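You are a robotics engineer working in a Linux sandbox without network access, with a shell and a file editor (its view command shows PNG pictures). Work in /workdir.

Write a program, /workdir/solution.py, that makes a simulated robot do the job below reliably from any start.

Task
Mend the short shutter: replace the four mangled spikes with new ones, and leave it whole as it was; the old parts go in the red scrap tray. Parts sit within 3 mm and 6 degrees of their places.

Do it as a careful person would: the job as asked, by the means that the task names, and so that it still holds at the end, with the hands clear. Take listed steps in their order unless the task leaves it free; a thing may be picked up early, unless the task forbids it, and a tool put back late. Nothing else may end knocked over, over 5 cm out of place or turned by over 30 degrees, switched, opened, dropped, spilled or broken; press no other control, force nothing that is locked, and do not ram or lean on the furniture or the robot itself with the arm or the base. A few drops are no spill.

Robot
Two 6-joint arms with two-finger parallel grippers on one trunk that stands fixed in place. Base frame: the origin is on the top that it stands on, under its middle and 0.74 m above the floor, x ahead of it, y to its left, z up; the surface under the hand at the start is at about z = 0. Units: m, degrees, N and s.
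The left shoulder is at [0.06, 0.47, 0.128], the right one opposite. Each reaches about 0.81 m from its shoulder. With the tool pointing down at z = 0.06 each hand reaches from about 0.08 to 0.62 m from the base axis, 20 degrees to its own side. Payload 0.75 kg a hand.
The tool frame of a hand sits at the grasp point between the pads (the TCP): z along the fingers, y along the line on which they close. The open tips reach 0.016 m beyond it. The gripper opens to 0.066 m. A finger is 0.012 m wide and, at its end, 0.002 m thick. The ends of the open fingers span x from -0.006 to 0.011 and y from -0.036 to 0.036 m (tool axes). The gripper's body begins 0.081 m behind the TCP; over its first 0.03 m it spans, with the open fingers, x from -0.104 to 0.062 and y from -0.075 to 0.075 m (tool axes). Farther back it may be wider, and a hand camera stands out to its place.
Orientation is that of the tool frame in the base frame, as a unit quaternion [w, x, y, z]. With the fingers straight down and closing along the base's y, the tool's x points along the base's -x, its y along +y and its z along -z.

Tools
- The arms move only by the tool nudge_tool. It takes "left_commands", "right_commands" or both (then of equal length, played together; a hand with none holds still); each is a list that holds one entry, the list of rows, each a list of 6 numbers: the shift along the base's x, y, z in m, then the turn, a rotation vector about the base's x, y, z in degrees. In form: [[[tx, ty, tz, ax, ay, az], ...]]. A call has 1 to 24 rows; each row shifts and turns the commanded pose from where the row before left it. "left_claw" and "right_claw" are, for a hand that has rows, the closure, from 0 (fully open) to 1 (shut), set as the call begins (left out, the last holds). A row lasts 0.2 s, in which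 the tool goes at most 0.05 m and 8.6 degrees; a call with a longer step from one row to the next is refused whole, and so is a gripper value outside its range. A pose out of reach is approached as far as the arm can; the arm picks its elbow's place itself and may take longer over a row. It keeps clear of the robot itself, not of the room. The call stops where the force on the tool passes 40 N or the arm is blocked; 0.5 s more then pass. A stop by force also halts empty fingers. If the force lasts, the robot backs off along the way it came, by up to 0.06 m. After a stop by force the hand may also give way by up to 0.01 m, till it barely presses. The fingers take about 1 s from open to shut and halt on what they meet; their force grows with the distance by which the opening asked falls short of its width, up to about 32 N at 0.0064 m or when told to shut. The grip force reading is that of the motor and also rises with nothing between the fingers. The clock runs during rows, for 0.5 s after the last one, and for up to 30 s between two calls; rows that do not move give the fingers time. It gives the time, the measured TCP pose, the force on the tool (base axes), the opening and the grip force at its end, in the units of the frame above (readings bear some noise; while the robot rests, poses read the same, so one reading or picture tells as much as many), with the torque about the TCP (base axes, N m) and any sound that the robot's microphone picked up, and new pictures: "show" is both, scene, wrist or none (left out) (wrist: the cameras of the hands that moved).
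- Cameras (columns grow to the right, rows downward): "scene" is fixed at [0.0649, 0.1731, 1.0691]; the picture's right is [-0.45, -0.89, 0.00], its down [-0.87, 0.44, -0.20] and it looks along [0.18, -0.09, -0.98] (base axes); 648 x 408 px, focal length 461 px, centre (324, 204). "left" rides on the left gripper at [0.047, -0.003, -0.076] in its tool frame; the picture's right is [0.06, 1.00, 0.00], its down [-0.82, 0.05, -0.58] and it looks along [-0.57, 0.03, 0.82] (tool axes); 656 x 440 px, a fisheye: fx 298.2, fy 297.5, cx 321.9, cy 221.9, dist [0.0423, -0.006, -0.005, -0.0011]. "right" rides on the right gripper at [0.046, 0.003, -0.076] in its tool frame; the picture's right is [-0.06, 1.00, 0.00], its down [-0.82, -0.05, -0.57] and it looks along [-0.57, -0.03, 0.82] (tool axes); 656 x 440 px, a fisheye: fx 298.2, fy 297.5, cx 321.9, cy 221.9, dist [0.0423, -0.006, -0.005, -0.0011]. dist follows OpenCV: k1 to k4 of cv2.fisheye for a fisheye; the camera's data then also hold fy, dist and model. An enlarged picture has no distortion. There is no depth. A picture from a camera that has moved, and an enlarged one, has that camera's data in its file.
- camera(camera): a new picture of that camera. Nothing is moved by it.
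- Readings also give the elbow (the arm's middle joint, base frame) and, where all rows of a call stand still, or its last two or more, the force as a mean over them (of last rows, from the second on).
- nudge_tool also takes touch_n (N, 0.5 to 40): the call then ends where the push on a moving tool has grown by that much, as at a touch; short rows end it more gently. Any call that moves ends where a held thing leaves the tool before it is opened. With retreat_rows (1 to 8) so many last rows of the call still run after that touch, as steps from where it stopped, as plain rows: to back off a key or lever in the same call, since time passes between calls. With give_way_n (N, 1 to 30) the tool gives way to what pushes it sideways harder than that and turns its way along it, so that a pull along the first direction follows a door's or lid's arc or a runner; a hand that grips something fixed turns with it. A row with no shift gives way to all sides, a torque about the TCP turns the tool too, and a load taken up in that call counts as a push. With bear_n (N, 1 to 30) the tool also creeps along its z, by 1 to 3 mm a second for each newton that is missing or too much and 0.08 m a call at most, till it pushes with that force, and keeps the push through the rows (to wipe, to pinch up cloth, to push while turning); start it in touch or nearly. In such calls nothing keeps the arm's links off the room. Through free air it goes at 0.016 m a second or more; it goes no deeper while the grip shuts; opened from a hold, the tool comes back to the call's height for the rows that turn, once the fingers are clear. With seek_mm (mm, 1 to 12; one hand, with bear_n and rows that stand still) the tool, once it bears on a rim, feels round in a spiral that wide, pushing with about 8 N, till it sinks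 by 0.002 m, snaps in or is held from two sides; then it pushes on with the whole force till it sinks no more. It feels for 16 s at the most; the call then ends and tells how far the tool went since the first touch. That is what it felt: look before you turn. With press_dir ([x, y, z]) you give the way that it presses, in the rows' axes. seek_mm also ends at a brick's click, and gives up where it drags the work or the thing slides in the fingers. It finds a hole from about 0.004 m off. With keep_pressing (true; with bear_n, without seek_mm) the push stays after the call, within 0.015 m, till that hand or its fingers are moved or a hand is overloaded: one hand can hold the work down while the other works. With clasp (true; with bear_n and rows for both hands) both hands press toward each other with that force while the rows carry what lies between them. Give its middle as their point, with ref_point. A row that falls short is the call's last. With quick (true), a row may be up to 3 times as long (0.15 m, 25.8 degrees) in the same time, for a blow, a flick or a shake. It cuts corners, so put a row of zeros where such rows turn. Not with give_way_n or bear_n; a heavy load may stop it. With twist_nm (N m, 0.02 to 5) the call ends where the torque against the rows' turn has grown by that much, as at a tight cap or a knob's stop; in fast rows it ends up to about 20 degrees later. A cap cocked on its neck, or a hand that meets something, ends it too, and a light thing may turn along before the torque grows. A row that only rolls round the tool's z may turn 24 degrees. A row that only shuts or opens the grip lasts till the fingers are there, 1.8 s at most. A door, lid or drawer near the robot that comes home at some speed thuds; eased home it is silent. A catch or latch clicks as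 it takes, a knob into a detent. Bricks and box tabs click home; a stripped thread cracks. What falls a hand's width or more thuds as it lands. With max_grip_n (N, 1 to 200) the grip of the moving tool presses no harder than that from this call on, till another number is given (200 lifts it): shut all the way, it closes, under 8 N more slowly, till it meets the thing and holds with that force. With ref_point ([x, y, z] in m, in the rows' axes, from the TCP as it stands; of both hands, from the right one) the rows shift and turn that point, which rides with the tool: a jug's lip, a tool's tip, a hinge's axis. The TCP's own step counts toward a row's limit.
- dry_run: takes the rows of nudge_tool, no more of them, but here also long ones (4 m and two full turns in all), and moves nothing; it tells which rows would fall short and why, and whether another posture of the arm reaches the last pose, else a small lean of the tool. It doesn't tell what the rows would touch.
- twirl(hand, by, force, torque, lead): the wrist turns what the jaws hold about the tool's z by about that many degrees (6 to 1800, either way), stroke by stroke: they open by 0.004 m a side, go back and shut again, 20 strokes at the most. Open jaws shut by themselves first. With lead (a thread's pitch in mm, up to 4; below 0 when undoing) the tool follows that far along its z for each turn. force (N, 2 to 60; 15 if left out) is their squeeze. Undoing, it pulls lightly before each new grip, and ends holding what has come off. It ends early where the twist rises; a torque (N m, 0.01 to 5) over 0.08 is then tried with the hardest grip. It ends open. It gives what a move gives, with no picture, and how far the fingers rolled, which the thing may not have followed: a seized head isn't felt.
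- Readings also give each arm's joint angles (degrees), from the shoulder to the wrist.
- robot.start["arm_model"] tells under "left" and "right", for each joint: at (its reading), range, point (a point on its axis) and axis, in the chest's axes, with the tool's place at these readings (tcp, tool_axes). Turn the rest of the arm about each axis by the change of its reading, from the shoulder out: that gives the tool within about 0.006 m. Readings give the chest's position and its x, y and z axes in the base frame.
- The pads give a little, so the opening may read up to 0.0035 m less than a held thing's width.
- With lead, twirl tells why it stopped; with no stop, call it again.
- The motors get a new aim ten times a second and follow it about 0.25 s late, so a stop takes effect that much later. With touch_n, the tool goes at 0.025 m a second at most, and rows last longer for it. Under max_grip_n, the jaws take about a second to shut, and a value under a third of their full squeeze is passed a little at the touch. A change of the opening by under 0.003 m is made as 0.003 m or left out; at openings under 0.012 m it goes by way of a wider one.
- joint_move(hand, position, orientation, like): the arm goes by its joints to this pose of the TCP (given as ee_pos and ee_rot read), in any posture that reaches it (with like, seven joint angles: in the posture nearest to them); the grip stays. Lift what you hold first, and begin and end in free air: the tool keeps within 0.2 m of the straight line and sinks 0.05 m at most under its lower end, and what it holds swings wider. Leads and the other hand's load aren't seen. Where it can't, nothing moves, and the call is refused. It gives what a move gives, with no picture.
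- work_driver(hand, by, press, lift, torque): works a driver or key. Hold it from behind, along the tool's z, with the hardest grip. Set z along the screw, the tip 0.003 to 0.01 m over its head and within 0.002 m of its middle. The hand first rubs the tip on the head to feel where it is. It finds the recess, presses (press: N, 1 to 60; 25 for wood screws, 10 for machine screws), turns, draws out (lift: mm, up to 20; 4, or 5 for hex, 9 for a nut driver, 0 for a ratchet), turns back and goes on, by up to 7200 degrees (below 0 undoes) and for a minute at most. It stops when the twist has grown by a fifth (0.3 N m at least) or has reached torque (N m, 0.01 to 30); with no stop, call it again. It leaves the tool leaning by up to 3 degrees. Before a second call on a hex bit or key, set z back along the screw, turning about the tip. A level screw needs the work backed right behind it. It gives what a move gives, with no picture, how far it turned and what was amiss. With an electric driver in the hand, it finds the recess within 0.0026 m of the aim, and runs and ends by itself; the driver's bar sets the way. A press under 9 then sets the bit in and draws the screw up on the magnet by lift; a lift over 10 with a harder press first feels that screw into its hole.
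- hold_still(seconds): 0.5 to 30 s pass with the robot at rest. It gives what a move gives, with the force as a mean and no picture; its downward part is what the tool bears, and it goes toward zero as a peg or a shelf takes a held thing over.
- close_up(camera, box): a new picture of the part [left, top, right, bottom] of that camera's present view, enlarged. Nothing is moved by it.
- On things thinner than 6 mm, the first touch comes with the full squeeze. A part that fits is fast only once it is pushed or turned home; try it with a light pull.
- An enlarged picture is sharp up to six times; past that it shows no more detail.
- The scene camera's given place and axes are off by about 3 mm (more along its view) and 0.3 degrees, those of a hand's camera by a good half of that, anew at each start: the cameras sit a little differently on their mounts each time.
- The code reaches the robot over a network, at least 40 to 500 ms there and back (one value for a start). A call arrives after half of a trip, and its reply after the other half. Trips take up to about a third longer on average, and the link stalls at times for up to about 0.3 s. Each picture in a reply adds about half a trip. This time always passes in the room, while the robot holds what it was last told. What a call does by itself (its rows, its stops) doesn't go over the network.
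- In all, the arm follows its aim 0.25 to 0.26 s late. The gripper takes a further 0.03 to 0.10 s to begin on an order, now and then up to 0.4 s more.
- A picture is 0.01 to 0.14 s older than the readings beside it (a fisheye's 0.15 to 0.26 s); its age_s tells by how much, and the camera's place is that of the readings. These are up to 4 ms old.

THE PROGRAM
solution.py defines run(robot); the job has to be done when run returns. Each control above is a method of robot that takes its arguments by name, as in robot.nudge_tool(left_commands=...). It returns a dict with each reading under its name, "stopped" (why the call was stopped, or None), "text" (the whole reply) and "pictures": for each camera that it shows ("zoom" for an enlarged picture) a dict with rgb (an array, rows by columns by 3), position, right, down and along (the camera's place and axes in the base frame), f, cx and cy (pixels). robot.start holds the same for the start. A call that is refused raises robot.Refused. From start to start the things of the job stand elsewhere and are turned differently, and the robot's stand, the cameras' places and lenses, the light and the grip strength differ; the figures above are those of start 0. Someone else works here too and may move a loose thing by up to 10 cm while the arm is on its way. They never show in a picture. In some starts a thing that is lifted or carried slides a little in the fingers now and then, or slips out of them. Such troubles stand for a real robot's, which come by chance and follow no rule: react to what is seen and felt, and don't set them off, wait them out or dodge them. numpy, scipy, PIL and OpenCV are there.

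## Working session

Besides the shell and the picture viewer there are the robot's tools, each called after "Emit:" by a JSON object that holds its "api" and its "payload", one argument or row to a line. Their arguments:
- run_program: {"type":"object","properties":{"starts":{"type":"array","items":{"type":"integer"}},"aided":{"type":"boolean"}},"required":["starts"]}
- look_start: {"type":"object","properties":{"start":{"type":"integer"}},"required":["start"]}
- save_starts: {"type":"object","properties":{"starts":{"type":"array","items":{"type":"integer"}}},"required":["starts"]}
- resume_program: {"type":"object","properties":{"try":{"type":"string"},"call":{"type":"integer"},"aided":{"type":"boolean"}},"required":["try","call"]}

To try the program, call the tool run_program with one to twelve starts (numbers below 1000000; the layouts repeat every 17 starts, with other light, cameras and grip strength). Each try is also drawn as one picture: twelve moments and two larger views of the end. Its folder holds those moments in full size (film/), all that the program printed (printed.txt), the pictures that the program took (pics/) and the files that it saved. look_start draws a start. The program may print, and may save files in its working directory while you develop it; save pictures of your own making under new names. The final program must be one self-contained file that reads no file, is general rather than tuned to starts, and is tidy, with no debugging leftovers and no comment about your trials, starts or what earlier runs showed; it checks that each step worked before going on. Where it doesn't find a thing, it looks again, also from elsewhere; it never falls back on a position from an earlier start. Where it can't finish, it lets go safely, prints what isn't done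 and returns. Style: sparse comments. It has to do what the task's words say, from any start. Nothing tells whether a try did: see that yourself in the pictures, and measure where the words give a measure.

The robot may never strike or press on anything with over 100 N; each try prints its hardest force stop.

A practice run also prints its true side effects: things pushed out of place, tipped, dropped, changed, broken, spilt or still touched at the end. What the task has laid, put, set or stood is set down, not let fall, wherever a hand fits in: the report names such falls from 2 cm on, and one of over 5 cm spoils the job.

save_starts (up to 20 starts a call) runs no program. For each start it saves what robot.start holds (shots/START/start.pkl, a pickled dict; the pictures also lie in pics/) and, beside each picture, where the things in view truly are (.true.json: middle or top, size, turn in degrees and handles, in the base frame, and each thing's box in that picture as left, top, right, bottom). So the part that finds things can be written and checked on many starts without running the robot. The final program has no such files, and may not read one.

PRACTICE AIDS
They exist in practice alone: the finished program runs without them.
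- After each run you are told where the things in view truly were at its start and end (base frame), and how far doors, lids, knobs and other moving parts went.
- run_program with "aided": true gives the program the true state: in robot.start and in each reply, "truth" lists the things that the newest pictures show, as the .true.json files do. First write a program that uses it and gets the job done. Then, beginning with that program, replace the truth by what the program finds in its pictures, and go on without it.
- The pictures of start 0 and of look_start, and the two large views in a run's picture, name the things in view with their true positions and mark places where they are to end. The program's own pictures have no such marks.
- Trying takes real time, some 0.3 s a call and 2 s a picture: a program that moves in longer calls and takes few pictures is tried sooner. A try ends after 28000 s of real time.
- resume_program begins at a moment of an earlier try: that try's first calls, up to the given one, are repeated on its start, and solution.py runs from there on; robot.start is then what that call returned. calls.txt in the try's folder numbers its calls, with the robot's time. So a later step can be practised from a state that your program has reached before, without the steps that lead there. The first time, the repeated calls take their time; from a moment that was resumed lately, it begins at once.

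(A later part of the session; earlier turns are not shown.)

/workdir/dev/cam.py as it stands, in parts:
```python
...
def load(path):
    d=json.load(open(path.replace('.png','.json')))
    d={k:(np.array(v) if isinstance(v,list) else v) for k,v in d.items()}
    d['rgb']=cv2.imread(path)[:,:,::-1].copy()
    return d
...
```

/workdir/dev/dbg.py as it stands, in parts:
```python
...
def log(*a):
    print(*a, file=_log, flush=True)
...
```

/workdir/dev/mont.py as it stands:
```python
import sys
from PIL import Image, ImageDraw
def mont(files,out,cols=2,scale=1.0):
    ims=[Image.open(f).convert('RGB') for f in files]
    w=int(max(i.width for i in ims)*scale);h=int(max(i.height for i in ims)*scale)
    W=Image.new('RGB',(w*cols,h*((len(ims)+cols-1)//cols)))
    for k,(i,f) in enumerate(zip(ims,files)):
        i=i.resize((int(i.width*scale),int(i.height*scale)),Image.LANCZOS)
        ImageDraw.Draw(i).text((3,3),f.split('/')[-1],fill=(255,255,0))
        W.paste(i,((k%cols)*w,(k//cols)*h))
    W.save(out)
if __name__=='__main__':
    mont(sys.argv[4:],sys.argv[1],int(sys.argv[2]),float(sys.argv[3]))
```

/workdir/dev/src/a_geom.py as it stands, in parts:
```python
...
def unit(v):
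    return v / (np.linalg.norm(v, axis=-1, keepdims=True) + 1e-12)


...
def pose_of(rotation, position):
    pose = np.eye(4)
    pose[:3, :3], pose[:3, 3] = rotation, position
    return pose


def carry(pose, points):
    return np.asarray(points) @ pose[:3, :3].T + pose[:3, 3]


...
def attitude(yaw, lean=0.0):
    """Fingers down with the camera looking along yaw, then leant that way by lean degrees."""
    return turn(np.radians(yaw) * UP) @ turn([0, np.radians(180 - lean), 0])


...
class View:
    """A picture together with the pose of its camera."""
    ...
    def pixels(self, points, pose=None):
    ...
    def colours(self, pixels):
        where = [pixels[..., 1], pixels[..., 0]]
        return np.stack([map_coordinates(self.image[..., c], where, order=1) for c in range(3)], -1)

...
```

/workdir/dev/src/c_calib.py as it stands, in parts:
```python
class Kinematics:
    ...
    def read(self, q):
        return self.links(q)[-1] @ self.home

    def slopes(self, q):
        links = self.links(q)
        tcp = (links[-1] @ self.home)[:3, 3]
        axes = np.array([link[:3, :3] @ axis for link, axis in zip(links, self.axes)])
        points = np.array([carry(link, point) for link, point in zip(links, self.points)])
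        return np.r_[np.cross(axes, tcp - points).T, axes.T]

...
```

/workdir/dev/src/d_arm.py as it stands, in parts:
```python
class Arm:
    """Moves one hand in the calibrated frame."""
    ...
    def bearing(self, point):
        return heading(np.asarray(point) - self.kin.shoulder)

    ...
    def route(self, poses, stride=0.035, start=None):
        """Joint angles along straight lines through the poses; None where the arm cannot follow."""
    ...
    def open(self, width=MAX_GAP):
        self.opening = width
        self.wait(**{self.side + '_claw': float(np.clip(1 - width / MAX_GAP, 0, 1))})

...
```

```bash
cd /workdir/dev; wc -l src/*.py *.py; cat src/a_geom.py src/b_shutter.py
```

```text
  197 src/a_geom.py
  151 src/b_shutter.py
  104 src/c_calib.py
  136 src/d_arm.py
   35 base.py
   29 cam.py
   31 dbg.py
   53 exp1.py
   19 fing.py
   41 fing2.py
   57 fit0.py
  113 fit1.py
   26 fit2.py
   19 fr.py
   30 kin.py
   13 mont.py
   14 rect0.py
   14 st.py
   12 st2.py
   21 t_cal.py
   17 t_mount.py
   15 t_mount2.py
 1147 total
"""Replaces the four mangled spikes of the shutter with new ones.

Each arm calibrates itself against the shutter's edges. The spikes are then swapped one at a
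time, so that the other three keep the shutter in place. Lengths are in m, poses are 4x4 matrices.
"""
import cv2
import numpy as np
from scipy.ndimage import map_coordinates
from scipy.optimize import least_squares
from scipy.spatial.transform import Rotation

UP = np.array([0.0, 0.0, 1.0])

# The shutter and its deck, about the shutter's middle; heights are above the table.
SHUTTER = np.array([0.11, 0.2])
RECESS = np.array([0.07, 0.15])
DECK = np.array([0.135, 0.22])
HOLES = np.array([0.09, 0.14])
RAIL_Z, STILE_Z, PANEL_Z, DECK_Z = 0.077, 0.073, 0.068, 0.056

# A spike, measured from the middle of its head.
HEAD_R, HEAD_HALF, SHANK_R, TIP = 0.0095, 0.003, 0.003, 0.079
SEATED_Z, STOCK_Z, BLOCK_Z = 0.084, 0.083, 0.04

TRAY = np.array([0.09, 0.0625])
TRAY_RIM_Z, TRAY_FLOOR_Z = 0.028, 0.004

# The hand, in its tool frame.
MAX_GAP = 0.066
FINGER_OUTLINE = np.array([[0.013, 0.01, -0.0046], [0.009, 0, 0.0163],
                           [-0.0014, 0, 0.0164], [-0.0094, 0, -0.0306]])


class Trouble(Exception):
    """A step did not work."""


def unit(v):
    return v / (np.linalg.norm(v, axis=-1, keepdims=True) + 1e-12)


def turn(vector):
    return cv2.Rodrigues(np.asarray(vector, float))[0]


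def pose_of(rotation, position):
    pose = np.eye(4)
    pose[:3, :3], pose[:3, 3] = rotation, position
    return pose


def carry(pose, points):
    return np.asarray(points) @ pose[:3, :3].T + pose[:3, 3]


def nudged(pose, step):
    return pose_of(turn(step[3:]) @ pose[:3, :3], pose[:3, 3] + step[:3])


def step_between(a, b):
    spin = Rotation.from_matrix(b[:3, :3] @ a[:3, :3].T).as_rotvec()
    return np.r_[b[:3, 3] - a[:3, 3], spin]


def raised(pose, height):
    return pose_of(pose[:3, :3], pose[:3, 3] + height * UP)


def squared(matrix):
    u, _, v = np.linalg.svd(np.asarray(matrix, float))
    return u @ v


def heading(vector):
    return np.degrees(np.arctan2(vector[1], vector[0]))


def level(yaw):
    return np.array([np.cos(np.radians(yaw)), np.sin(np.radians(yaw)), 0.0])


def angle_between(a, b):
    return np.degrees(np.arccos(np.clip(unit(a) @ unit(b), -1, 1)))


def attitude(yaw, lean=0.0):
    """Fingers down with the camera looking along yaw, then leant that way by lean degrees."""
    return turn(np.radians(yaw) * UP) @ turn([0, np.radians(180 - lean), 0])


def hand_at(point, rotation, held=(0, 0, 0)):
    """The pose that puts the tool-frame point held at point."""
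    return pose_of(rotation, np.asarray(point) - rotation @ np.asarray(held, float))


def blueness(colour):
    return (colour[..., 2] - colour[..., :2].mean(-1)) / (colour.sum(-1) + 12)


def camera_pose(picture):
    axes = np.array([picture['right'], picture['down'], picture['along']]).T
    return pose_of(squared(axes), picture['position'])


class View:
    """A picture together with the pose of its camera."""

    def __init__(self, picture, pose):
        self.pose = pose
        self.image = cv2.GaussianBlur(np.asarray(picture['rgb'], np.float32), (0, 0), 0.7)
        self.focal = np.array([picture['f'], picture.get('fy', picture['f'])])
        self.middle = np.array([picture['cx'], picture['cy']])
        self.size = np.array(self.image.shape[1::-1])
        self.fisheye = picture['dist'] if picture.get('model') == 'fisheye' else None

    @property
    def eye(self):
        return self.pose[:3, 3]

    def pixels(self, points, pose=None):
        pose = self.pose if pose is None else pose
        p = (np.asarray(points) - pose[:3, 3]) @ pose[:3, :3]
        if self.fisheye is None:
            scale = 1 / np.maximum(p[..., 2], 1e-4)
        else:
            radius = np.hypot(p[..., 0], p[..., 1]) + 1e-12
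            angle = np.minimum(np.arctan2(radius, p[..., 2]), 1.6)
            scale = angle * np.polyval([*self.fisheye[::-1], 1], angle ** 2) / radius
        return self.middle + self.focal * p[..., :2] * scale[..., None]

    def rays(self, pixels):
        p = (np.asarray(pixels, float) - self.middle) / self.focal
        depth = np.ones(p.shape[:-1])
        if self.fisheye is not None:
            angle = radius = np.linalg.norm(p, axis=-1) + 1e-12
            for _ in range(8):
                angle = radius / np.polyval([*self.fisheye[::-1], 1], angle ** 2)
            depth = radius / np.tan(angle)
        return unit(np.concatenate([p, depth[..., None]], -1)) @ self.pose[:3, :3].T

    def on_level(self, pixels, z):
        rays = self.rays(pixels)
        return self.eye + rays * ((z - self.eye[2]) / rays[..., 2])[..., None]

    def inside(self, pixels, margin=0):
        return np.all((pixels >= margin) & (pixels < self.size - 1 - margin), axis=-1)

    def colours(self, pixels):
        where = [pixels[..., 1], pixels[..., 0]]
        return np.stack([map_coordinates(self.image[..., c], where, order=1) for c in range(3)], -1)

    def plan(self, corner, shape, cell, z):
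        """The level z as seen from above; rows run along x and columns along y."""
        x, y = np.meshgrid(*[np.arange(n) * cell for n in shape], indexing='ij')
        points = np.stack([x + corner[0], y + corner[1], np.full(x.shape, z)], -1)
        where = np.clip(self.pixels(points), -9, 9999).astype(np.float32)
        return cv2.remap(self.image, where[..., 0], where[..., 1], cv2.INTER_LINEAR)

    def edges(self, points, tangents, outward, reach, judge):
        """Searches across the outline at each point for the colour step that judge rates best.

        Gives which points have one, its pixel and the outline's normal there.
        """
        start = self.pixels(points)
        along = unit(self.pixels(points + 1e-4 * tangents) - start)
        normal = np.c_[along[:, 1], -along[:, 0]]
        normal *= np.sign(((self.pixels(points + 1e-4 * outward) - start) * normal).sum(1))[:, None]
        offsets = np.arange(-reach - 2, reach + 2.01, 0.5)
        line = start[:, None] + offsets[None, :, None] * normal[:, None]
        profile = np.mean([self.colours(line + s * along[:, None]) for s in (-1.5, 0, 1.5)], axis=0)
        change = profile[:, 5:-3] - profile[:, 3:-5]
        strength, valid = judge(profile[:, :-8], profile[:, 8:], change)
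        valid = valid & self.inside(line[:, 4:-4], 4)
        peak = np.zeros_like(valid)
        peak[:, 1:-1] = (strength[:, 1:-1] >= strength[:, :-2]) & (strength[:, 1:-1] > strength[:, 2:])
        rating = np.where(valid & peak, strength * (1 - 0.5 * (offsets[4:-4] / reach) ** 2), 0)
        best = np.clip(rating.argmax(1), 1, rating.shape[1] - 2)
        rows = np.arange(len(points))
        before, at, after = (strength[rows, best + k] for k in (-1, 0, 1))
        fine = 0.5 * (before - after) / np.minimum(before - 2 * at + after, -1e-6)
        found = start + (offsets[best + 4] + 0.5 * np.clip(fine, -1, 1))[:, None] * normal
        return rating.max(1) > 0, found, normal


def robust_fit(misfit, start, spread, tolerance):
    """Minimises the pixel misfit under a Gaussian prior; gives the result and its covariance."""
    weight = np.linalg.inv(spread)
    x = np.array(start, float)
    for _ in range(8):
        error = misfit(x)
        slope = np.array([misfit(x + 1e-6 * e) - error for e in np.eye(len(x))]).T / 1e-6
        trust = 1 / (1 + (error / tolerance) ** 2)
        information = slope.T @ (slope * trust[:, None]) + weight
        x -= np.linalg.solve(information, slope.T @ (trust * error) + weight @ x)
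    return x, np.linalg.inv(information)


def shutter_outline(eye):
    """Points on the edges that show from eye, with their outward normals and their kinds."""
    (hx, hy), (ix, iy), (dx, dy) = SHUTTER, RECESS, DECK
    lines = []
    for s in (-1, 1):
        lines += [(0, s, hx, -hy, hy, DECK_Z if s * eye[0] > hx + 0.02 else RAIL_Z, 'outer'),
                  (0, -s, -ix, -iy, iy, RAIL_Z, 'inner'), (1, -s, -iy, -ix, ix, STILE_Z, 'inner'),
                  (0, s, dx, -dy, dy, DECK_Z, 'deck'), (1, s, dy, -dx, dx, DECK_Z, 'deck')]
        if s * eye[1] > hy + 0.02:
            lines.append((1, s, hy, -hx, hx, DECK_Z, 'outer'))
        else:
            lines += [(1, s, hy, -ix, ix, STILE_Z, 'outer'), (1, s, hy, -hx, -ix, RAIL_Z, 'outer'),
                      (1, s, hy, ix, hx, RAIL_Z, 'outer')]
    points, normals, kinds = [], [], []
    for axis, side, offset, low, high, z, kind in lines:
        if kind == 'outer' and -0.003 < side * eye[axis] - offset <= 0.02:
            continue
        for t in np.arange(low + 0.002, high, 0.004):
            points.append([side * offset, t, z] if axis == 0 else [t, side * offset, z])
            normals.append(side * np.eye(3)[axis])
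            kinds.append(kind)
    points, normals, kinds = np.array(points), np.array(normals), np.array(kinds)
    crossing = points + (eye - points) * (RAIL_Z + 0.002 - DECK_Z) / max(eye[2] - DECK_Z, 0.03)
    shown = (kinds != 'deck') | np.any(np.abs(crossing[:, :2]) > SHUTTER + 0.002, axis=1)
    return points[shown], normals[shown], kinds[shown]


def shutter_edges(view, shutter, reach):
    points, normals, kinds = shutter_outline(carry(np.linalg.inv(shutter), view.eye))
    outer, inner = (kinds == 'outer')[:, None], (kinds == 'inner')[:, None]

    def judge(within, beyond, change):
        a, b = blueness(within), blueness(beyond)
        strength = np.where(outer, change[..., 0] - change[..., 2], -change.mean(-1))
        rim = (a > -0.01) & (b < -0.01) & (b < a - 0.04) & (beyond.max(-1) > 80) & (strength > 4)
        recess = (a > 0.02) & (b > 0.02) & (strength > 1.5)
        deck = (a < -0.01) & (b < -0.01) & (within.max(-1) > 130) & (beyond.max(-1) > 65) & (strength > 3)
        return strength, np.where(outer, rim, np.where(inner, recess, deck))

    normals = normals @ shutter[:3, :3].T
    good, found, across = view.edges(carry(shutter, points), np.cross(normals, UP), normals, reach, judge)
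    return points[good], found[good], across[good]


def fit_edges(view, poses, spread, reaches):
    """Fits the parameters x of poses(x) = (camera, shutter) to the shutter's edges in view.

    Gives x, its covariance, and how many edge points and what share of them agree.
    """
    x, kept = np.zeros(len(spread)), view.pose
    for reach in reaches:
        view.pose, shutter = poses(x)
        points, found, across = shutter_edges(view, shutter, reach)

        def misfit(x):
            camera, shutter = poses(x)
            return ((view.pixels(carry(shutter, points), camera) - found) * across).sum(1)

        x, covariance = robust_fit(misfit, x, spread, max(0.5, reach / 5))
    view.pose = kept
    agree = int((np.abs(misfit(x)) < 0.7).sum())
    return x, covariance, agree, agree / max(len(points), 1)


def blue_votes(colour):
    """1 for blue, -1 for any other colour, 0 for the robot's black and the unseen."""
    blue = blueness(colour) > 0.015
    return np.where(blue & (colour.max(-1) > 30), 1.0, np.where(colour.max(-1) > 85, -1.0, 0.0))


def rough_turn(view, shutter):
    """The turn of the camera that best lays the shutter's shape over the blue in view."""
    votes = blue_votes(view.image)
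    points, normals, kinds = shutter_outline(carry(np.linalg.inv(shutter), view.eye))
    points, normals = points[kinds == 'outer'][::3], normals[kinds == 'outer'][::3]
    depths = (-0.02, -0.006, 0.006, 0.016)
    probes = carry(shutter, np.vstack([points + d * normals for d in depths]))
    signs = np.repeat(-np.sign(depths), len(points))

    def score(spin):
        pixels = view.pixels(probes, nudged(view.pose, np.r_[0, 0, 0, spin]))
        x, y = np.clip(pixels.round().astype(int), 0, view.size - 1).T
        return (votes[y, x] * signs * view.inside(pixels)).sum()

    best = np.zeros(3)
    for span, count in ((0.18, 11), (0.03, 5)):
        grid = np.stack(np.meshgrid(*[np.linspace(-span, span, count)] * 3), -1).reshape(-1, 3)
        best = max(best + grid, key=score)
    return best


def best_rectangle(votes, corner, cell, half, border):
    """The pose of the rectangle with the most votes inside it and against it in its border."""
    radius = int(np.hypot(*(half + border)) / cell) + 1
    x, y = np.meshgrid(*[np.arange(-radius, radius + 1) * cell] * 2, indexing='ij')
    best = (-np.inf, None)
    for yaw in np.radians(np.arange(-90, 90, 3)):
        out = np.maximum(np.abs(x * np.cos(yaw) + y * np.sin(yaw)) - half[0],
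                         np.abs(y * np.cos(yaw) - x * np.sin(yaw)) - half[1])
        inner, outer = out <= 0, (out > 0) & (out <= border)
        shape = (inner / inner.sum() - outer / outer.sum()).astype(np.float32) / 2
        score = cv2.filter2D(votes.astype(np.float32), -1, shape, borderType=cv2.BORDER_CONSTANT)
        place = np.unravel_index(score.argmax(), score.shape)
        if score[place] > best[0]:
            best = (score[place], pose_of(turn(yaw * UP), [*(corner + cell * np.array(place)), 0]))
    return best


def find_shutter(view):
    corner, cell = np.array([-0.05, -0.7]), 0.005
    votes = blue_votes(view.plan(corner, (160, 280), cell, RAIL_Z))
    score, guess = best_rectangle(votes, corner, cell, SHUTTER, 0.03)
    if score < 0.45:
        return None
    camera = view.pose

    def poses(x):
        return camera, nudged(guess, np.r_[x[:2], 0, 0, 0, x[2]])

    x, _, agree, _ = fit_edges(view, poses, np.diag([0.01, 0.01, 0.05]) ** 2, (8, 5, 3))
    return poses(x)[1] if agree > 40 else None


def fit_fingers(view, gap):
    """The camera's true place in the tool frame, from the fingers' outline; None if unclear."""
    share = np.linspace(0.15, 0.85, 12)[:, None]
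    points, tangents, outward = [], [], []
    for side in (-1, 1):
        corners = (FINGER_OUTLINE + [0, gap / 2, 0]) * [1, side, 1]
        for a, b, out in zip(corners, corners[1:], ([1, 0, 0], [0, -side, 0], [0, -side, 0])):
            points.append(a + share * (b - a))
            tangents += [unit(b - a)] * len(share)
            outward += [out] * len(share)
    points, tangents, outward = np.vstack(points), np.array(tangents), np.array(outward, float)

    def judge(within, beyond, change):
        strength = change.mean(-1)
        return strength, (within.max(-1) < 85) & (beyond.max(-1) > 1.7 * within.max(-1)) & (strength > 6)

    given, x = view.pose, np.zeros(3)
    for reach in (22, 8, 3):
        view.pose = nudged(given, np.r_[x, 0, 0, 0])
        good, found, across = view.edges(points, tangents, outward, reach, judge)

        def misfit(x):
            return ((view.pixels(points - x, given) - found) * across).sum(1)[good]

        x, _ = robust_fit(misfit, x, np.eye(3) * 0.003 ** 2, max(0.7, reach / 4))
    return nudged(given, np.r_[x, 0, 0, 0]) if (np.abs(misfit(x)) < 1).sum() > 50 else None
```

```bash
cd /workdir/dev; cat src/c_calib.py src/d_arm.py dbg.py exp1.py
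```

```text
class Kinematics:
    """An arm as its motors read it, and a Kalman filter for where its camera truly is."""

    JOINTS = [0, 1, 3, 4, 5, 6]
    # Joint offsets and gains, the place of the shoulder and of the camera, and a local remainder.
    LOCAL = np.array([0.0006] * 3 + [0.0015] * 3)
    SPREAD = np.r_[[0.02] * 3, [0.05] * 3, [0.006] * 6, [0.004] * 3, 0.003, 0.003, 0.008,
                   [0.0015] * 3, [0.003] * 3, LOCAL]

    def __init__(self, start, side):
        model = start['arm_model'][side]
        chest = pose_of(squared(np.array(start['chest axes']).T), start['chest position'])
        self.rest = np.radians(model['at'])[self.JOINTS]
        self.limits = np.radians(model['range'])[self.JOINTS]
        self.points = carry(chest, np.array(model['point'])[self.JOINTS])
        self.axes = unit(np.array(model['axis'])[self.JOINTS]) @ chest[:3, :3].T
        self.home = chest @ pose_of(squared(np.array(model['tool_axes']).T), model['tcp'])
        self.shoulder = self.points[1]
        self.given_mount = np.linalg.inv(self.home) @ camera_pose(start['pictures'][side])
        self.mount = self.given_mount
        self.state = np.zeros(len(self.SPREAD))
        self.covariance = np.diag(self.SPREAD ** 2)
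        self.last_seen = self.rest

    def links(self, q):
        pose, poses = np.eye(4), []
        for point, axis, angle in zip(self.points, self.axes, q - self.rest):
            rotation = turn(axis * angle)
            pose = pose @ pose_of(rotation, point - rotation @ point)
            poses.append(pose)
        return poses

    def read(self, q):
        return self.links(q)[-1] @ self.home

    def slopes(self, q):
        links = self.links(q)
        tcp = (links[-1] @ self.home)[:3, 3]
        axes = np.array([link[:3, :3] @ axis for link, axis in zip(links, self.axes)])
        points = np.array([carry(link, point) for link, point in zip(links, self.points)])
        return np.r_[np.cross(axes, tcp - points).T, axes.T]

    def camera(self, q, state=None):
        offset, gain, base, mount, local = (self.state if state is None else state).reshape(5, 6)
        rotation = turn(base[3:])
        stand = pose_of(rotation, self.shoulder - rotation @ self.shoulder + base[:3])
        hand = self.read(q + offset + gain * (q - self.rest))
        return nudged(stand @ hand @ nudged(self.mount, mount), local)

    def tool(self, q):
        return self.camera(q) @ np.linalg.inv(self.mount)

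    def solve(self, target, q, forward=None):
        """Joint angles near q for the target pose, or None."""
        forward, q = forward or self.tool, np.array(q)
        weight = np.array([1, 1, 1, 0.2, 0.2, 0.2])
        for _ in range(60):
            error = step_between(forward(q), target) * weight
            if np.linalg.norm(error) < 2e-5:
                return q
            slopes = self.slopes(q) * weight[:, None]
            step = np.linalg.solve(slopes.T @ slopes + 1e-5 * np.eye(6), slopes.T @ error)
            q = np.clip(q + step * min(1, 0.4 / np.abs(step).max()), *self.limits.T)
        return None

    def angles(self, joints, position):
        """The joint readings, refined by the finer reading of the tool's position."""
        q = np.radians(joints)[self.JOINTS]
        slopes = self.slopes(q)[:3]
        error = position - self.read(q)[:3, 3]
        return q + slopes.T @ np.linalg.solve(slopes @ slopes.T + 0.02 * np.eye(3), error)

    def observe(self, view, q, shutter):
        """Corrects the pose of view, and the calibration, by the shutter's edges."""
        keep = np.exp(-np.linalg.norm(q - self.last_seen) / 0.5)
        fade = np.r_[np.ones(24), np.full(6, keep)]
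        self.last_seen = q
        self.state = self.state * fade
        self.covariance = self.covariance * np.outer(fade, fade)
        self.covariance[24:, 24:] += np.diag(self.LOCAL ** 2) * (1 - keep ** 2)

        view.pose = expected = self.camera(q)
        slopes = np.array([step_between(expected, self.camera(q, self.state + 1e-6 * e))
                           for e in np.eye(len(self.state))]).T / 1e-6
        spread = slopes @ self.covariance @ slopes.T + np.diag(self.LOCAL ** 2) / 16
        doubt = np.sqrt(np.trace(spread[3:, 3:]))
        first = np.r_[0, 0, 0, rough_turn(view, shutter) if doubt > 0.02 else np.zeros(3)]
        x, remaining, agree, share = fit_edges(
            view, lambda x: (nudged(nudged(expected, first), x), shutter), spread,
            (12, 6, 3, 2) if doubt > 0.006 else (6, 3, 2))
        seen = nudged(nudged(expected, first), x)
        surprise = step_between(expected, seen)
        self.report = (agree, share, surprise, surprise @ np.linalg.solve(spread, surprise))
        if agree < 60 or share < 0.7 or surprise @ np.linalg.solve(spread, surprise) > 80:
            return False
        gain = self.covariance @ slopes.T @ np.linalg.inv(spread)
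        before = self.state
        for _ in range(3):
            self.state = before + gain @ (step_between(self.camera(q), seen) + slopes @ (self.state - before))
        self.covariance = self.covariance - gain @ (spread - remaining) @ gain.T
        view.pose = self.camera(q)
        return True


class Arm:
    """Moves one hand in the calibrated frame."""

    PLAY = np.radians([0.08, 0.85, 0.45, 0.06, 0.22, 0.06])

    def __init__(self, robot, side):
        self.robot, self.side = robot, side
        self.kin = Kinematics(robot.start, side)
        self.note(robot.start)
        self.aim = self.q.copy()
        self.slack = np.zeros(6)
        self.opening = MAX_GAP

    def note(self, reply):
        self.q = self.kin.angles(reply[self.side + '_joint angles'], reply[self.side + '_ee_pos'])
        self.gap = reply[self.side + '_finger_gap']
        self.force = np.array(reply[self.side + '_wrist_force'])

    @property
    def pose(self):
        return self.kin.tool(self.q)

    def bearing(self, point):
        return heading(np.asarray(point) - self.kin.shoulder)

    def distance(self, point):
        return np.linalg.norm((np.asarray(point) - self.kin.shoulder)[:2])

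    def play(self, aims, **options):
        """Commands a list of joint aims; gives the reason if the robot stopped early."""
        aims = list(aims)
        while aims:
            batch, aims = [self.aim] + aims[:24], aims[24:]
            poses = [self.kin.read(q) for q in batch]
            steps = [step_between(a, b) for a, b in zip(poses, poses[1:])]
            rows = [[*map(float, s[:3]), *map(float, np.degrees(s[3:]))] for s in steps]
            self.reply = reply = self.robot.nudge_tool(**{self.side + '_commands': [rows]}, **options)
            self.note(reply)
            if reply['stopped']:
                fine = np.vstack([np.linspace(a, b, 10) for a, b in zip(batch, batch[1:])])
                here = self.kin.read(self.q)[:3, 3]
                batch = [self.aim, min(fine, key=lambda q: np.linalg.norm(self.kin.read(q)[:3, 3] - here))]
            for a, b in zip(batch, batch[1:]):
                self.slack = np.clip(self.slack + b - a, -self.PLAY, self.PLAY)
            self.aim = batch[-1]
            if reply['stopped']:
                return reply['stopped']
        return None

    def route(self, poses, stride=0.035, start=None):
        """Joint angles along straight lines through the poses; None where the arm cannot follow."""
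        q = self.q if start is None else start
        here, path = self.kin.tool(q), []
        for pose in poses:
            step = step_between(here, pose)
            count = int(max(np.linalg.norm(step[:3]) / stride, np.linalg.norm(step[3:]) / (3.3 * stride))) + 1
            for k in range(1, count + 1):
                before, q = q, self.kin.solve(nudged(here, step * k / count), q)
                if q is None or np.abs(q - before).max() > 0.5:
                    return None
                path.append(q)
            here = pose
        return path

    def move(self, *poses, stride=0.035, **options):
        """Follows the poses, shedding on the way what the aim has been pushed off the pose."""
        path = self.route(poses, stride)
        if path is None:
            raise Trouble('the %s arm cannot reach there' % self.side)
        lead = self.aim - self.q
        fade = np.exp(-np.linalg.norm(np.array(path) - self.q, axis=1) / 0.5)
        return self.play([q + lead * f for q, f in zip(path, fade)], **options)

    def settle(self, target, point=(0, 0, 0), tolerance=(0.0006, 0.001, 1.0), tries=8):
        """Works against the joints' friction till the tool-frame point lies as in the target pose.

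        The tolerance holds sideways, in height and in degrees.
        """
        weight = 1 / np.array([tolerance[0]] * 2 + [tolerance[1]] + [np.radians(tolerance[2])] * 3)
        offset, boldness = pose_of(np.eye(3), point), np.full(6, 0.8)

        def size(e):
            return max(np.linalg.norm(e[:2]), abs(e[2]), np.linalg.norm(e[3:]))

        for attempt in range(tries + 1):
            error = step_between(self.pose @ offset, target @ offset) * weight
            if size(error) < 1 or attempt == tries:
                return size(error) < 1
            slopes = self.kin.slopes(self.q)
            slopes[:3] += np.cross(slopes[3:].T, self.pose[:3, :3] @ point).T
            slopes *= weight[:, None]
            sticking = np.zeros(6, bool)
            for joint in (None, 1, 2):
                if joint is not None:
                    if change[joint] * self.slack[joint] > 0:
                        continue
                    sticking[joint] = True
                free = slopes * ~sticking
                trial = np.linalg.solve(free.T @ free + 2000 * np.eye(6), free.T @ error)
                if joint is None or size(error - slopes @ trial) < 0.7:
                    change = trial
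                else:
                    sticking[joint] = False
            way = np.sign(change) * (np.abs(change) > 0.1 * self.PLAY)
            jump = way * np.maximum(boldness * self.PLAY - way * self.slack, 0)
            boldness[jump != 0] *= 0.7
            self.play(np.linspace(self.aim, self.aim + change + jump, 2 + int(np.abs(change + jump).max() / 0.02))[1:])

    def wait(self, rows=1, **options):
        return self.play([self.aim] * rows, **options)

    def open(self, width=MAX_GAP):
        self.opening = width
        self.wait(**{self.side + '_claw': float(np.clip(1 - width / MAX_GAP, 0, 1))})

    def shut(self, force=200):
        self.opening = 0.0
        self.wait(**{self.side + '_claw': 1.0}, max_grip_n=force)

    def look(self, shutter=None):
        """A picture from the hand's camera; given the shutter, it also refines the calibration."""
        self.wait(show='wrist')
        view = View(self.reply['pictures'][self.side], self.kin.camera(self.q))
        view.anchored = shutter is not None and self.kin.observe(view, self.q, shutter)
        return view

    def zoom(self, view, points, margin=14):
        """An enlarged picture of the points in the present view."""
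        pixels = view.pixels(points)
        low, high = pixels.min(0) - margin, pixels.max(0) + margin
        half = max((high - low).max(), 110) / 2
        middle = np.clip((low + high) / 2, half, view.size - half)
        reply = self.robot.close_up(camera=self.side, box=[int(v) for v in (*(middle - half), *(middle + half))])
        return View(reply['pictures']['zoom'], view.pose)




import pickle
np.set_printoptions(precision=2, suppress=True, linewidth=170)
_U = np.r_[[1000] * 3, [57.3] * 3]
_log = open('log.txt', 'w')
def log(*a):
    print(*a, file=_log, flush=True)
def truth(r, name):
    return [t for t in r.get('truth', []) if t['name'] == name]
def save(name, view, **more):
    pickle.dump(dict(pose=view.pose, image=view.image.astype(np.float16), focal=view.focal, middle=view.middle, size=view.size, fisheye=view.fisheye, **more), open(name + '.pkl', 'wb'))
    cv2.imwrite(name + '.png', view.image[:, :, ::-1])
_play = Arm.play
def play(self, aims, **o):
    s = _play(self, aims, **o)
    P = self.pose
    log('   ', self.side[0], 't', self.reply['time_s'], 'p', 1000 * P[:3, 3], 'lean %.1f' % angle_between(P[:3, 2], -UP), 'F', self.force, 'gap', self.gap, 'lead', np.degrees(self.aim - self.q), s or '')
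    return s
Arm.play = play
def setup(robot):
    L, R = Arm(robot, 'left'), Arm(robot, 'right')
    p = robot.start['pictures']['scene']
    sh = find_shutter(View(p, camera_pose(p)))
    for A, sg in ((R, -1), (L, 1)):
        A.kin.mount = fit_fingers(View(robot.start['pictures'][A.side], A.kin.mount), A.gap)
        for d, yaw, lean in (((-0.05, 0.17 * sg, 0.26), -45 * sg, 5), ((-0.1, 0.1 * sg, 0.2), -20 * sg, 10), ((0.03, 0.12 * sg, 0.2), -80 * sg, 25)):
            A.move(pose_of(attitude(yaw, lean), carry(sh, d)))
            v = A.look(sh); log('cal', v.anchored, A.kin.report[:2], A.kin.report[2] * _U)
        if A is R: A.move(pose_of(attitude(20, 0), [0.3, -0.35, 0.28]))
    return L, R, sh
def grip_point(lean, below):
    a = np.radians(lean)
    return np.array([0.0045, 0, 0.0163 - (below - 0.0045 * np.sin(a)) / np.cos(a)])
def run(robot):
    L, R, sh = setup(robot)
    hole = carry(sh, [-0.09, 0.14, SEATED_Z])
    g = grip_point(25, 0.0055)
    T = hand_at(hole, attitude(L.bearing(hole), 25), g)
    L.open(0.034)
    L.move(raised(T, 0.06), raised(T, 0.025))
    log('settle', L.settle(raised(T, 0.02), g, (0.001, 0.003, 1)))
    v = L.look(sh); log('cal', v.anchored, L.kin.report[:2], L.kin.report[2] * _U); save('a_old', v, head=hole)
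    L.move(raised(T, 0.004), stride=0.008)
    log('settle', L.settle(T, g, (0.0008, 0.0007, 1)), step_between(L.pose, T) * _U)
    v = L.look(sh); save('b_old', L.zoom(v, [hole], 50), head=hole)
    L.shut()
    for i in range(8):
        L.play([L.aim + L.route([raised(L.pose, 0.004)])[-1] - L.q]); log([(t['centre'], t['tilt']) for t in truth(L.reply, 'mangled spike')][:1])
    L.move(raised(T, 0.11), stride=0.02)
    v = L.look(sh); z = L.zoom(v, carry(L.pose, [g, g + TIP * np.array([np.sin(.44), 0, np.cos(.44)])]), 40); save('c_old', z, tool=L.pose)
    # lay down on the panel
    tip = carry(sh, [0, 0.1, PANEL_Z + 0.003]); yaw = -90
    d = level(yaw)
    def at(elev, drag): return hand_at(tip + d * (drag + TIP * np.cos(np.radians(elev))) + UP * TIP * np.sin(np.radians(elev)), attitude(yaw, -20), g)
    L.move(raised(at(45, 0), 0.05), raised(at(45, 0), 0.012))
    L.settle(raised(at(45, 0), 0.005), g, (0.002, 0.002, 2))
    L.shut(10)
    for k, e in enumerate((40, 32, 24, 16, 10, 6)):
        L.move(at(e, 0.002 * (k + 1)), stride=0.006); log(e, [(t['centre'], t['tilt'], t['yaw']) for t in truth(L.reply, 'mangled spike')][:1], L.gap)
    v = L.look(sh); save('d_old', v)
    L.open(0.03); L.move(raised(L.pose, 0.08))
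    v = L.look(sh); save('e_old', v); log([(t['centre'], t['tilt'], t['yaw']) for t in truth(L.reply, 'mangled spike')][:1])
    # new spike
    t = max(truth(robot.start, 'blue spike'), key=lambda t: t['centre'][0])['centre']
    head = np.array([t[0], t[1], STOCK_Z]) + np.r_[sh[:2, 3] - [0.348, 0.1], 0]
    g = np.array([0.004, 0, 0.009])
    T = hand_at(head, attitude(L.bearing(head) - 20, 25), g)
    L.open(0.04)
    L.move(raised(T, 0.08), raised(T, 0.03))
    L.settle(raised(T, 0.025), g, (0.001, 0.003, 1))
    v = L.look(sh); log('cal', v.anchored, L.kin.report[:2], L.kin.report[2] * _U); save('f_new', v, head=head); save('g_new', L.zoom(v, [head, head - 0.045 * UP], 40), head=head)
    L.move(raised(T, 0.004), stride=0.008); L.settle(T, g)
    L.shut()
    L.move(raised(T, 0.05), stride=0.01); L.move(raised(T, 0.11))
    pts = [g, g + TIP * np.array([np.sin(.44), 0, np.cos(.44)])]
    v = L.look(sh); save('h_new', L.zoom(v, carry(L.pose, pts), 40), tool=L.pose)
    T = hand_at(hole + 0.085 * UP, attitude(L.bearing(hole), 25), g)
    L.move(raised(T, 0.03), raised(T, 0.006)); L.settle(T, pts[1])
    v = L.look(sh); save('i_new', L.zoom(v, carry(L.pose, pts), 40), tool=L.pose)
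    mid = carry(L.pose, (pts[0] + pts[1]) / 2)
    R.move(pose_of(attitude(70, 30), [0.25, -0.05, 0.22]), pose_of(attitude(76, 48), mid + [-0.02, -0.085, 0.02]))
    v = R.look(sh); log('cal', v.anchored, R.kin.report[:2], R.kin.report[2] * _U); save('j_side', R.zoom(v, carry(L.pose, pts), 15), tool=L.pose)
    print(robot.close_up(camera='right', box=[200, 100, 300, 200]).keys())
```

```bash
cd /workdir/runs/007_start0; python3 ../../dev/mont.py /tmp/m.png 4 0.55 a_old.png b_old.png c_old.png f_new.png g_new.png h_new.png i_new.png j_side.png; cat calls.txt | head -5; cat printed.txt | head
```

```text
1 3.4 s nudge_tool
2 4.3 s nudge_tool
3 6.3 s nudge_tool
4 7.2 s nudge_tool
5 10.0 s nudge_tool
[ WARN:0@19.348] global loadsave.cpp:1063 imwrite_ Unsupported depth image for selected encoder is fallbacked to CV_8U.
dict_keys(['stopped', 'text', '5.77 times; it has an f, cx and cy of its own', 'truth', 'pictures'])
```

View /tmp/m.png

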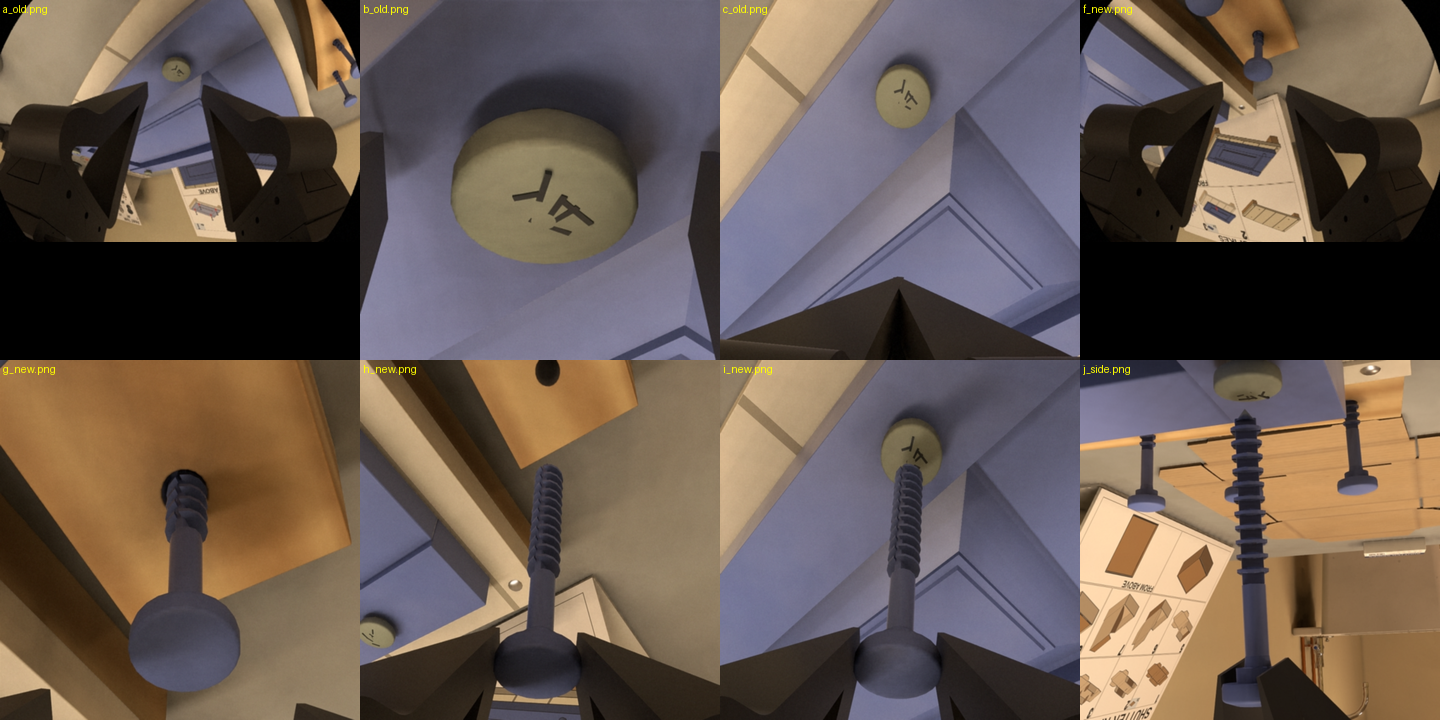

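```bash
cd /workdir/runs/004_start0; ls; cut -c1-250 printed.txt | head -60; sed -n 1,80p solution.py | tail -50
```

```text
calls.txt
film
film.png
pics
printed.txt
solution.py
 left t 2.4 p [0.2198 0.2416 0.1658] err mm [-0.2  1.6  5.8] deg [-0.5 -0.7  0.1] F [1.7, -0.5, 5.9] gap 0.0661 0.1 None
 left t 3.6 p [0.265  0.2406 0.1197] err mm [-1.5  0.6  4.7] deg [ 0.  -0.8 -0.1] F [0.3, -1.1, 5.7] gap 0.0331 0.0 None
down left t 4.7 p [0.2663 0.2407 0.116 ] err mm [-0.2  0.7  5. ] deg [-0.1 -0.9 -0. ] F [-0.1, -2.2, 6.4] gap 0.0331 0.0 None
down left t 5.5 p [0.2663 0.2405 0.1136] err mm [-0.2  0.5  6.6] deg [-0.1 -0.9 -0. ] F [0.7, -0.6, 6.3] gap 0.0331 0.1 None
down left t 6.4 p [0.2655 0.241  0.1087] err mm [-1.   1.   5.7] deg [-0.1 -0.8 -0. ] F [1.1, -0.9, 5.6] gap 0.0331 0.1 None
down left t 7.2 p [0.2653 0.2412 0.1049] err mm [-1.2  1.2  5.9] deg [-0.1 -0.8 -0. ] F [1.4, 0.2, 5.5] gap 0.0331 0.1 None
down left t 8.0 p [0.2656 0.2408 0.1004] err mm [-0.9  0.8  5.4] deg [-0.1 -0.8 -0.1] F [0.6, 0.4, 6.0] gap 0.0331 0.0 None
down left t 8.9 p [0.2659 0.2403 0.0959] err mm [-0.6  0.3  4.9] deg [-0.1 -0.9 -0.1] F [2.2, 0.4, 5.7] gap 0.0331 0.1 None
touch left t 10.2 p [0.2647 0.2419 0.0937] err mm [-1.8  1.9 17.7] deg [ 0.1 -0.8  0. ] F [-1.1, 2.0, -1.8] gap 0.0331 0.0 stopped in row 3 (left hand): the force on the tool changed by as much as was asked; the commanded pose now lies on the row's l
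time_s: 10.2
left_ee_pos: [0.2647, 0.2419, 0.0937]
left_ee_rot: [0.007, 0.0, 1.0, 0.001]
left_wrist_force: [-1.1, 2.0, -1.8]
left_torque: [-0.26, -0.12, 0.02]
left_finger_gap: 0.0331
left_finger_force: 0.0
left_joint angles: [48.5, -3.9, 0.0, 121.3, -0.7, 62.2, 48.8]
left_elbow: [0.086, 0.441, 0.431]
right_ee_pos: [0.3959, -0.47, 0.2046]
right_ee_rot: [-0.004, 0.001, 1.0, -0.001]
right_wrist_force: [-0.7, 0.0, 0.1]
right_torque: [0.02, 0.07, 0.03]
right_finger_gap: 0.0661
right_finger_force: 0.1
right_joint angles: [0.1, -3.9, 0.0, 99.1, -0.1, 85.4, 0.1]
right_elbow: [0.099, -0.4699, 0.431]
left joints allow a turn about the tool's z of: [220.0, -120.0]
chest position: [0.0001, -0.0001, 0.1281]
chest axes: [[1.0, 0.0, 0.0], [0.0, 1.0, 0.0], [0.0, 0.0, 1.0]]
stopped in row 3 (left hand): the force on the tool changed by as much as was asked; the commanded pose now lies on the row's line, as far along as the tool got
still left t 11.1 p [0.2643 0.2416 0.0936] err mm [-2.2  1.6 17.6] deg [-0.  -0.6  0.1] F [0.6, -1.9, 0.2] gap 0.0331 0.1 None
grip left t 12.3 p [0.264  0.2389 0.0939] err mm [-2.5 -1.1 17.9] deg [-0.5 -0.7  0.3] F [2.0, -5.5, -1.2] gap 0.018 31.8 None
time_s: 12.3
left_ee_pos: [0.264, 0.2389, 0.0939]
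left_ee_rot: [0.006, -0.003, 1.0, -0.004]
left_wrist_force: [2.0, -5.5, -1.2]
left_mean force: [1.66, -4.09, -0.54]
left_torque: [-0.09, -0.01, 0.06]
left_finger_gap: 0.018
left_finger_force: 31.8
left_joint angles: [48.7, -3.9, 0.0, 121.3, -0.2, 61.8, 49.1]
left_elbow: [0.086, 0.441, 0.431]
right_ee_pos: [0.396, -0.4699, 0.2047]
right_ee_rot: [-0.004, 0.001, 1.0, -0.001]
right_wrist_force: [-1.8, -0.9, -1.0]
right_mean force: [-0.49, -0.21, -0.44]
right_torque: [0.01, 0.03, -0.01]
right_finger_gap: 0.0661
right_finger_force: 0.0
right_joint angles: [0.1, -3.9, 0.0, 99.1, -0.1, 85.3, 0.1]
right_elbow: [0.099, -0.4699, 0.431]
left joints allow a turn about the tool's z of: [220.0, -120.0]
chest position: [0.0001, -0.0001, 0.1281]
chest axes: [[1.0, 0.0, -0.0001], [0.0, 1.0, 0.0], [0.0001, 0.0, 1.0]]
up left t 13.4 p [0.264  0.2389 0.094 ] err mm [-2.5 -1.1 14. ] deg [-0.3 -0.7  0.3] F [0.4, -1.8, -14.7] gap 0.018 31.9 None
[([0.258, 0.24, 0.046], 0)]
up left t 14.2 p [0.263  0.2398 0.0973] err mm [-3.5 -0.2 13.3] deg [ 0.2 -0.2  0.2] F [1.2, -3.7, -9.8] gap 0.018 32.0 None
[([0.257, 0.24, 0.05], 1)]
up left t 15.0 p [0.262  0.2404 0.0991] err mm [-4.5  0.4 11.1] deg [0.6 0.1 0.1] F [2.5, -4.0, -9.2] gap 0.018 32.6 None
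[([0.258, 0.24, 0.051], 3)]
    def __init__(s, robot, side):
        s.robot, s.side, s.r = robot, side, robot.start
        s.cp, s.cR = s.p.copy(), s.R.copy()
    @property
    def p(s): return np.array(s.r[s.side + '_ee_pos'])
    @property
    def R(s): return qR(s.r[s.side + '_ee_rot'])
    def rows(s, rows, claw=None, tag='', **kw):
        a = {s.side + '_commands': [[list(map(float, r)) for r in rows]]}
        if claw is not None: a[s.side + '_claw'] = claw
        s.r = s.robot.nudge_tool(**a, **kw)
        for r in rows:
            s.cp = s.cp + np.array(r[:3]); s.cR = rv(r[3:]) @ s.cR
        r = s.r
        print(tag, s.side, 't', r['time_s'], 'p', s.p, 'err mm', 1000 * (s.p - s.cp), 'deg', logd(s.R @ s.cR.T).round(1), 'F', r[s.side + '_wrist_force'], 'gap', r[s.side + '_finger_gap'], r[s.side + '_finger_force'], r['stopped'])
        return s.r
    def to(s, p, R=None, step=0.03, astep=6, claw=None, **kw):
        R = s.cR if R is None else R
        d = np.array(p) - s.cp; w = logd(R @ s.cR.T)
        n = int(max(1, np.ceil(np.linalg.norm(d) / step), np.ceil(np.linalg.norm(w) / astep)))
        rows = [list(d / n) + list(w / n)] * n
        while len(rows) > 24:
            s.rows(rows[:24], claw); rows = rows[24:]
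        return s.rows(rows, claw, **kw)
def truth(r, name):
    return [t for t in r.get('truth', []) if t['name'] == name]
def run(robot):
    L = Arm(robot, 'left'); Rr = Arm(robot, 'right')
    L.to([0.22, 0.24, 0.16], ori(0))
    L.to([0.2665, 0.24, 0.115], ori(0), claw=0.5, show='wrist')
    robot.close_up(camera='left', box=[240, 100, 404, 250])
    for i in range(6):
        r = L.rows([[0, 0, -0.004, 0, 0, 0]], tag='down')
    robot.close_up(camera='left', box=[240, 100, 404, 250])
    r = L.rows([[0, 0, -0.003, 0, 0, 0]] * 5, touch_n=4, tag='touch')
    print(r['text'])
    r = L.rows([[0, 0, 0, 0, 0, 0]], tag='still')
    r = L.rows([[0, 0, 0, 0, 0, 0]], claw=1.0, tag='grip')
    print(r['text'])
    robot.close_up(camera='left', box=[240, 100, 404, 250])
    for i in range(24):
        r = L.rows([[0, 0, 0.004, 0, 0, 0]], tag='up')
        print([ (t['centre'], t['tilt']) for t in truth(r, 'mangled spike')][:1])
    L.rows([[0, 0, 0.02, 0, 0, 0]], show='both')
    robot.close_up(camera='left', box=[240, 50, 404, 200])
    L.rows([[-0.03, 0.0, 0.0, 0, 0, 0]], show='wrist')
    robot.close_up(camera='left', box=[240, 50, 404, 200])
    Rr.to([0.25, -0.2, 0.25], ori(70, 30))
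    Rr.to([0.23, 0.05, 0.19], ori(75, 55), show='wrist')
    robot.close_up(camera='right', box=[240, 150, 404, 314])
```

```bash
cd /workdir/dev; cat > t_k.py <<'E'
import re,pickle,glob
exec(''.join(open(f).read() for f in sorted(glob.glob('src/*.py'))))
np.set_printoptions(precision=2,suppress=True,linewidth=170)
st=pickle.load(open('../shots/0/start.pkl','rb'))
A=Arm(type('R',(),{'start':st}),'left')
X=[];Y=[]
for l in open('../runs/007_start0/log.txt'):
    m=re.match(r'\s+l t ([\d.]+) p \[(.*?)\] lean ([\d.]+) F \[(.*?)\] gap \S+ lead \[(.*?)\]',l)
    if not m: continue
    t=float(m[1]);p=np.array(m[2].split(),float)/1000;lean=float(m[3]);F=np.array(m[4].split(),float);lead=np.radians(np.array(m[5].split(),float))
    if 26<t<38 or 82<t<91: yaw=A.bearing([.26,.24,0])
    elif 63<t<81: yaw=A.bearing([.41,.37,0])-20
    else: continue
    q=A.route([pose_of(attitude(yaw,lean),p)])[-1]
    J=A.kin.slopes(q); M=np.linalg.inv(J.T)[:3]
    X.append(np.c_[-M*lead, -M]);Y.append(F)
X=np.vstack(X);Y=np.concatenate(Y)
k=np.linalg.lstsq(X,Y,rcond=1e-6)[0];print(k,np.std(X@k-Y),np.std(Y))
k=np.linalg.lstsq(X[:,:6],Y,rcond=1e-6)[0];print(k,np.std(X[:,:6]@k-Y))
E
python3 t_k.py
```

```text
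[  3.24  88.17 154.83 -42.11 145.54   9.46  -3.83   4.24   6.84  10.57   5.97   7.82] 3.1644223479873896 6.709983803176345
[-14.76  91.91  47.77  27.84 124.73  -6.91] 4.786125188984647
```

```bash
cd /workdir/dev; cat > lib.py <<'E'
import pickle,glob,sys,os
exec(''.join(open(f).read() for f in sorted(glob.glob('/workdir/dev/src/*.py'))))
np.set_printoptions(precision=2,suppress=True,linewidth=170)
def load(path):
    d=pickle.load(open(path,'rb')); v=View.__new__(View); v.__dict__.update(d); v.image=d['image'].astype(np.float32); return v
def draw(v,pts,img=None,col=(0,255,0),r=1):
    img=np.ascontiguousarray(v.image[:,:,::-1].astype(np.uint8)) if img is None else img
    for p in v.pixels(np.array(pts)).reshape(-1,2):
        if np.all(np.abs(p)<5000): cv2.circle(img,tuple(int(round(c*16)) for c in p),r*12,col,-1,cv2.LINE_AA,4)
    return img
E
cat > t_sp.py <<'E'
from lib import *
v=load('../runs/007_start0/j_side.pkl'); T=v.tool
g=np.array([0.004,0,0.009]); d=np.array([np.sin(.44),0,np.cos(.44)])
h=carry(T,g); d=T[:3,:3]@d
side=unit(np.cross(d,h-v.eye))
s=np.arange(-0.008,0.09,0.0001); u=np.arange(-0.015,0.015,0.0001)
P=h+s[None,:,None]*d+u[:,None,None]*side
im=v.colours(v.pixels(P))[:,:,::-1].astype(np.uint8).copy()
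for k in range(0,90,10): cv2.line(im,(80+k*10,0),(80+k*10,15),(0,255,0)); 
for k in range(0,300,10): cv2.line(im,(0,k),(10 if k%50 else 20,k),(0,255,0)); cv2.line(im,(970,k),(980,k),(0,255,0))
cv2.imwrite('/tmp/m.png',cv2.resize((255*(im/255.)**0.7).astype(np.uint8),None,fx=1.4,fy=1.4))
E
python3 t_sp.py
```

```text
(no output)
```

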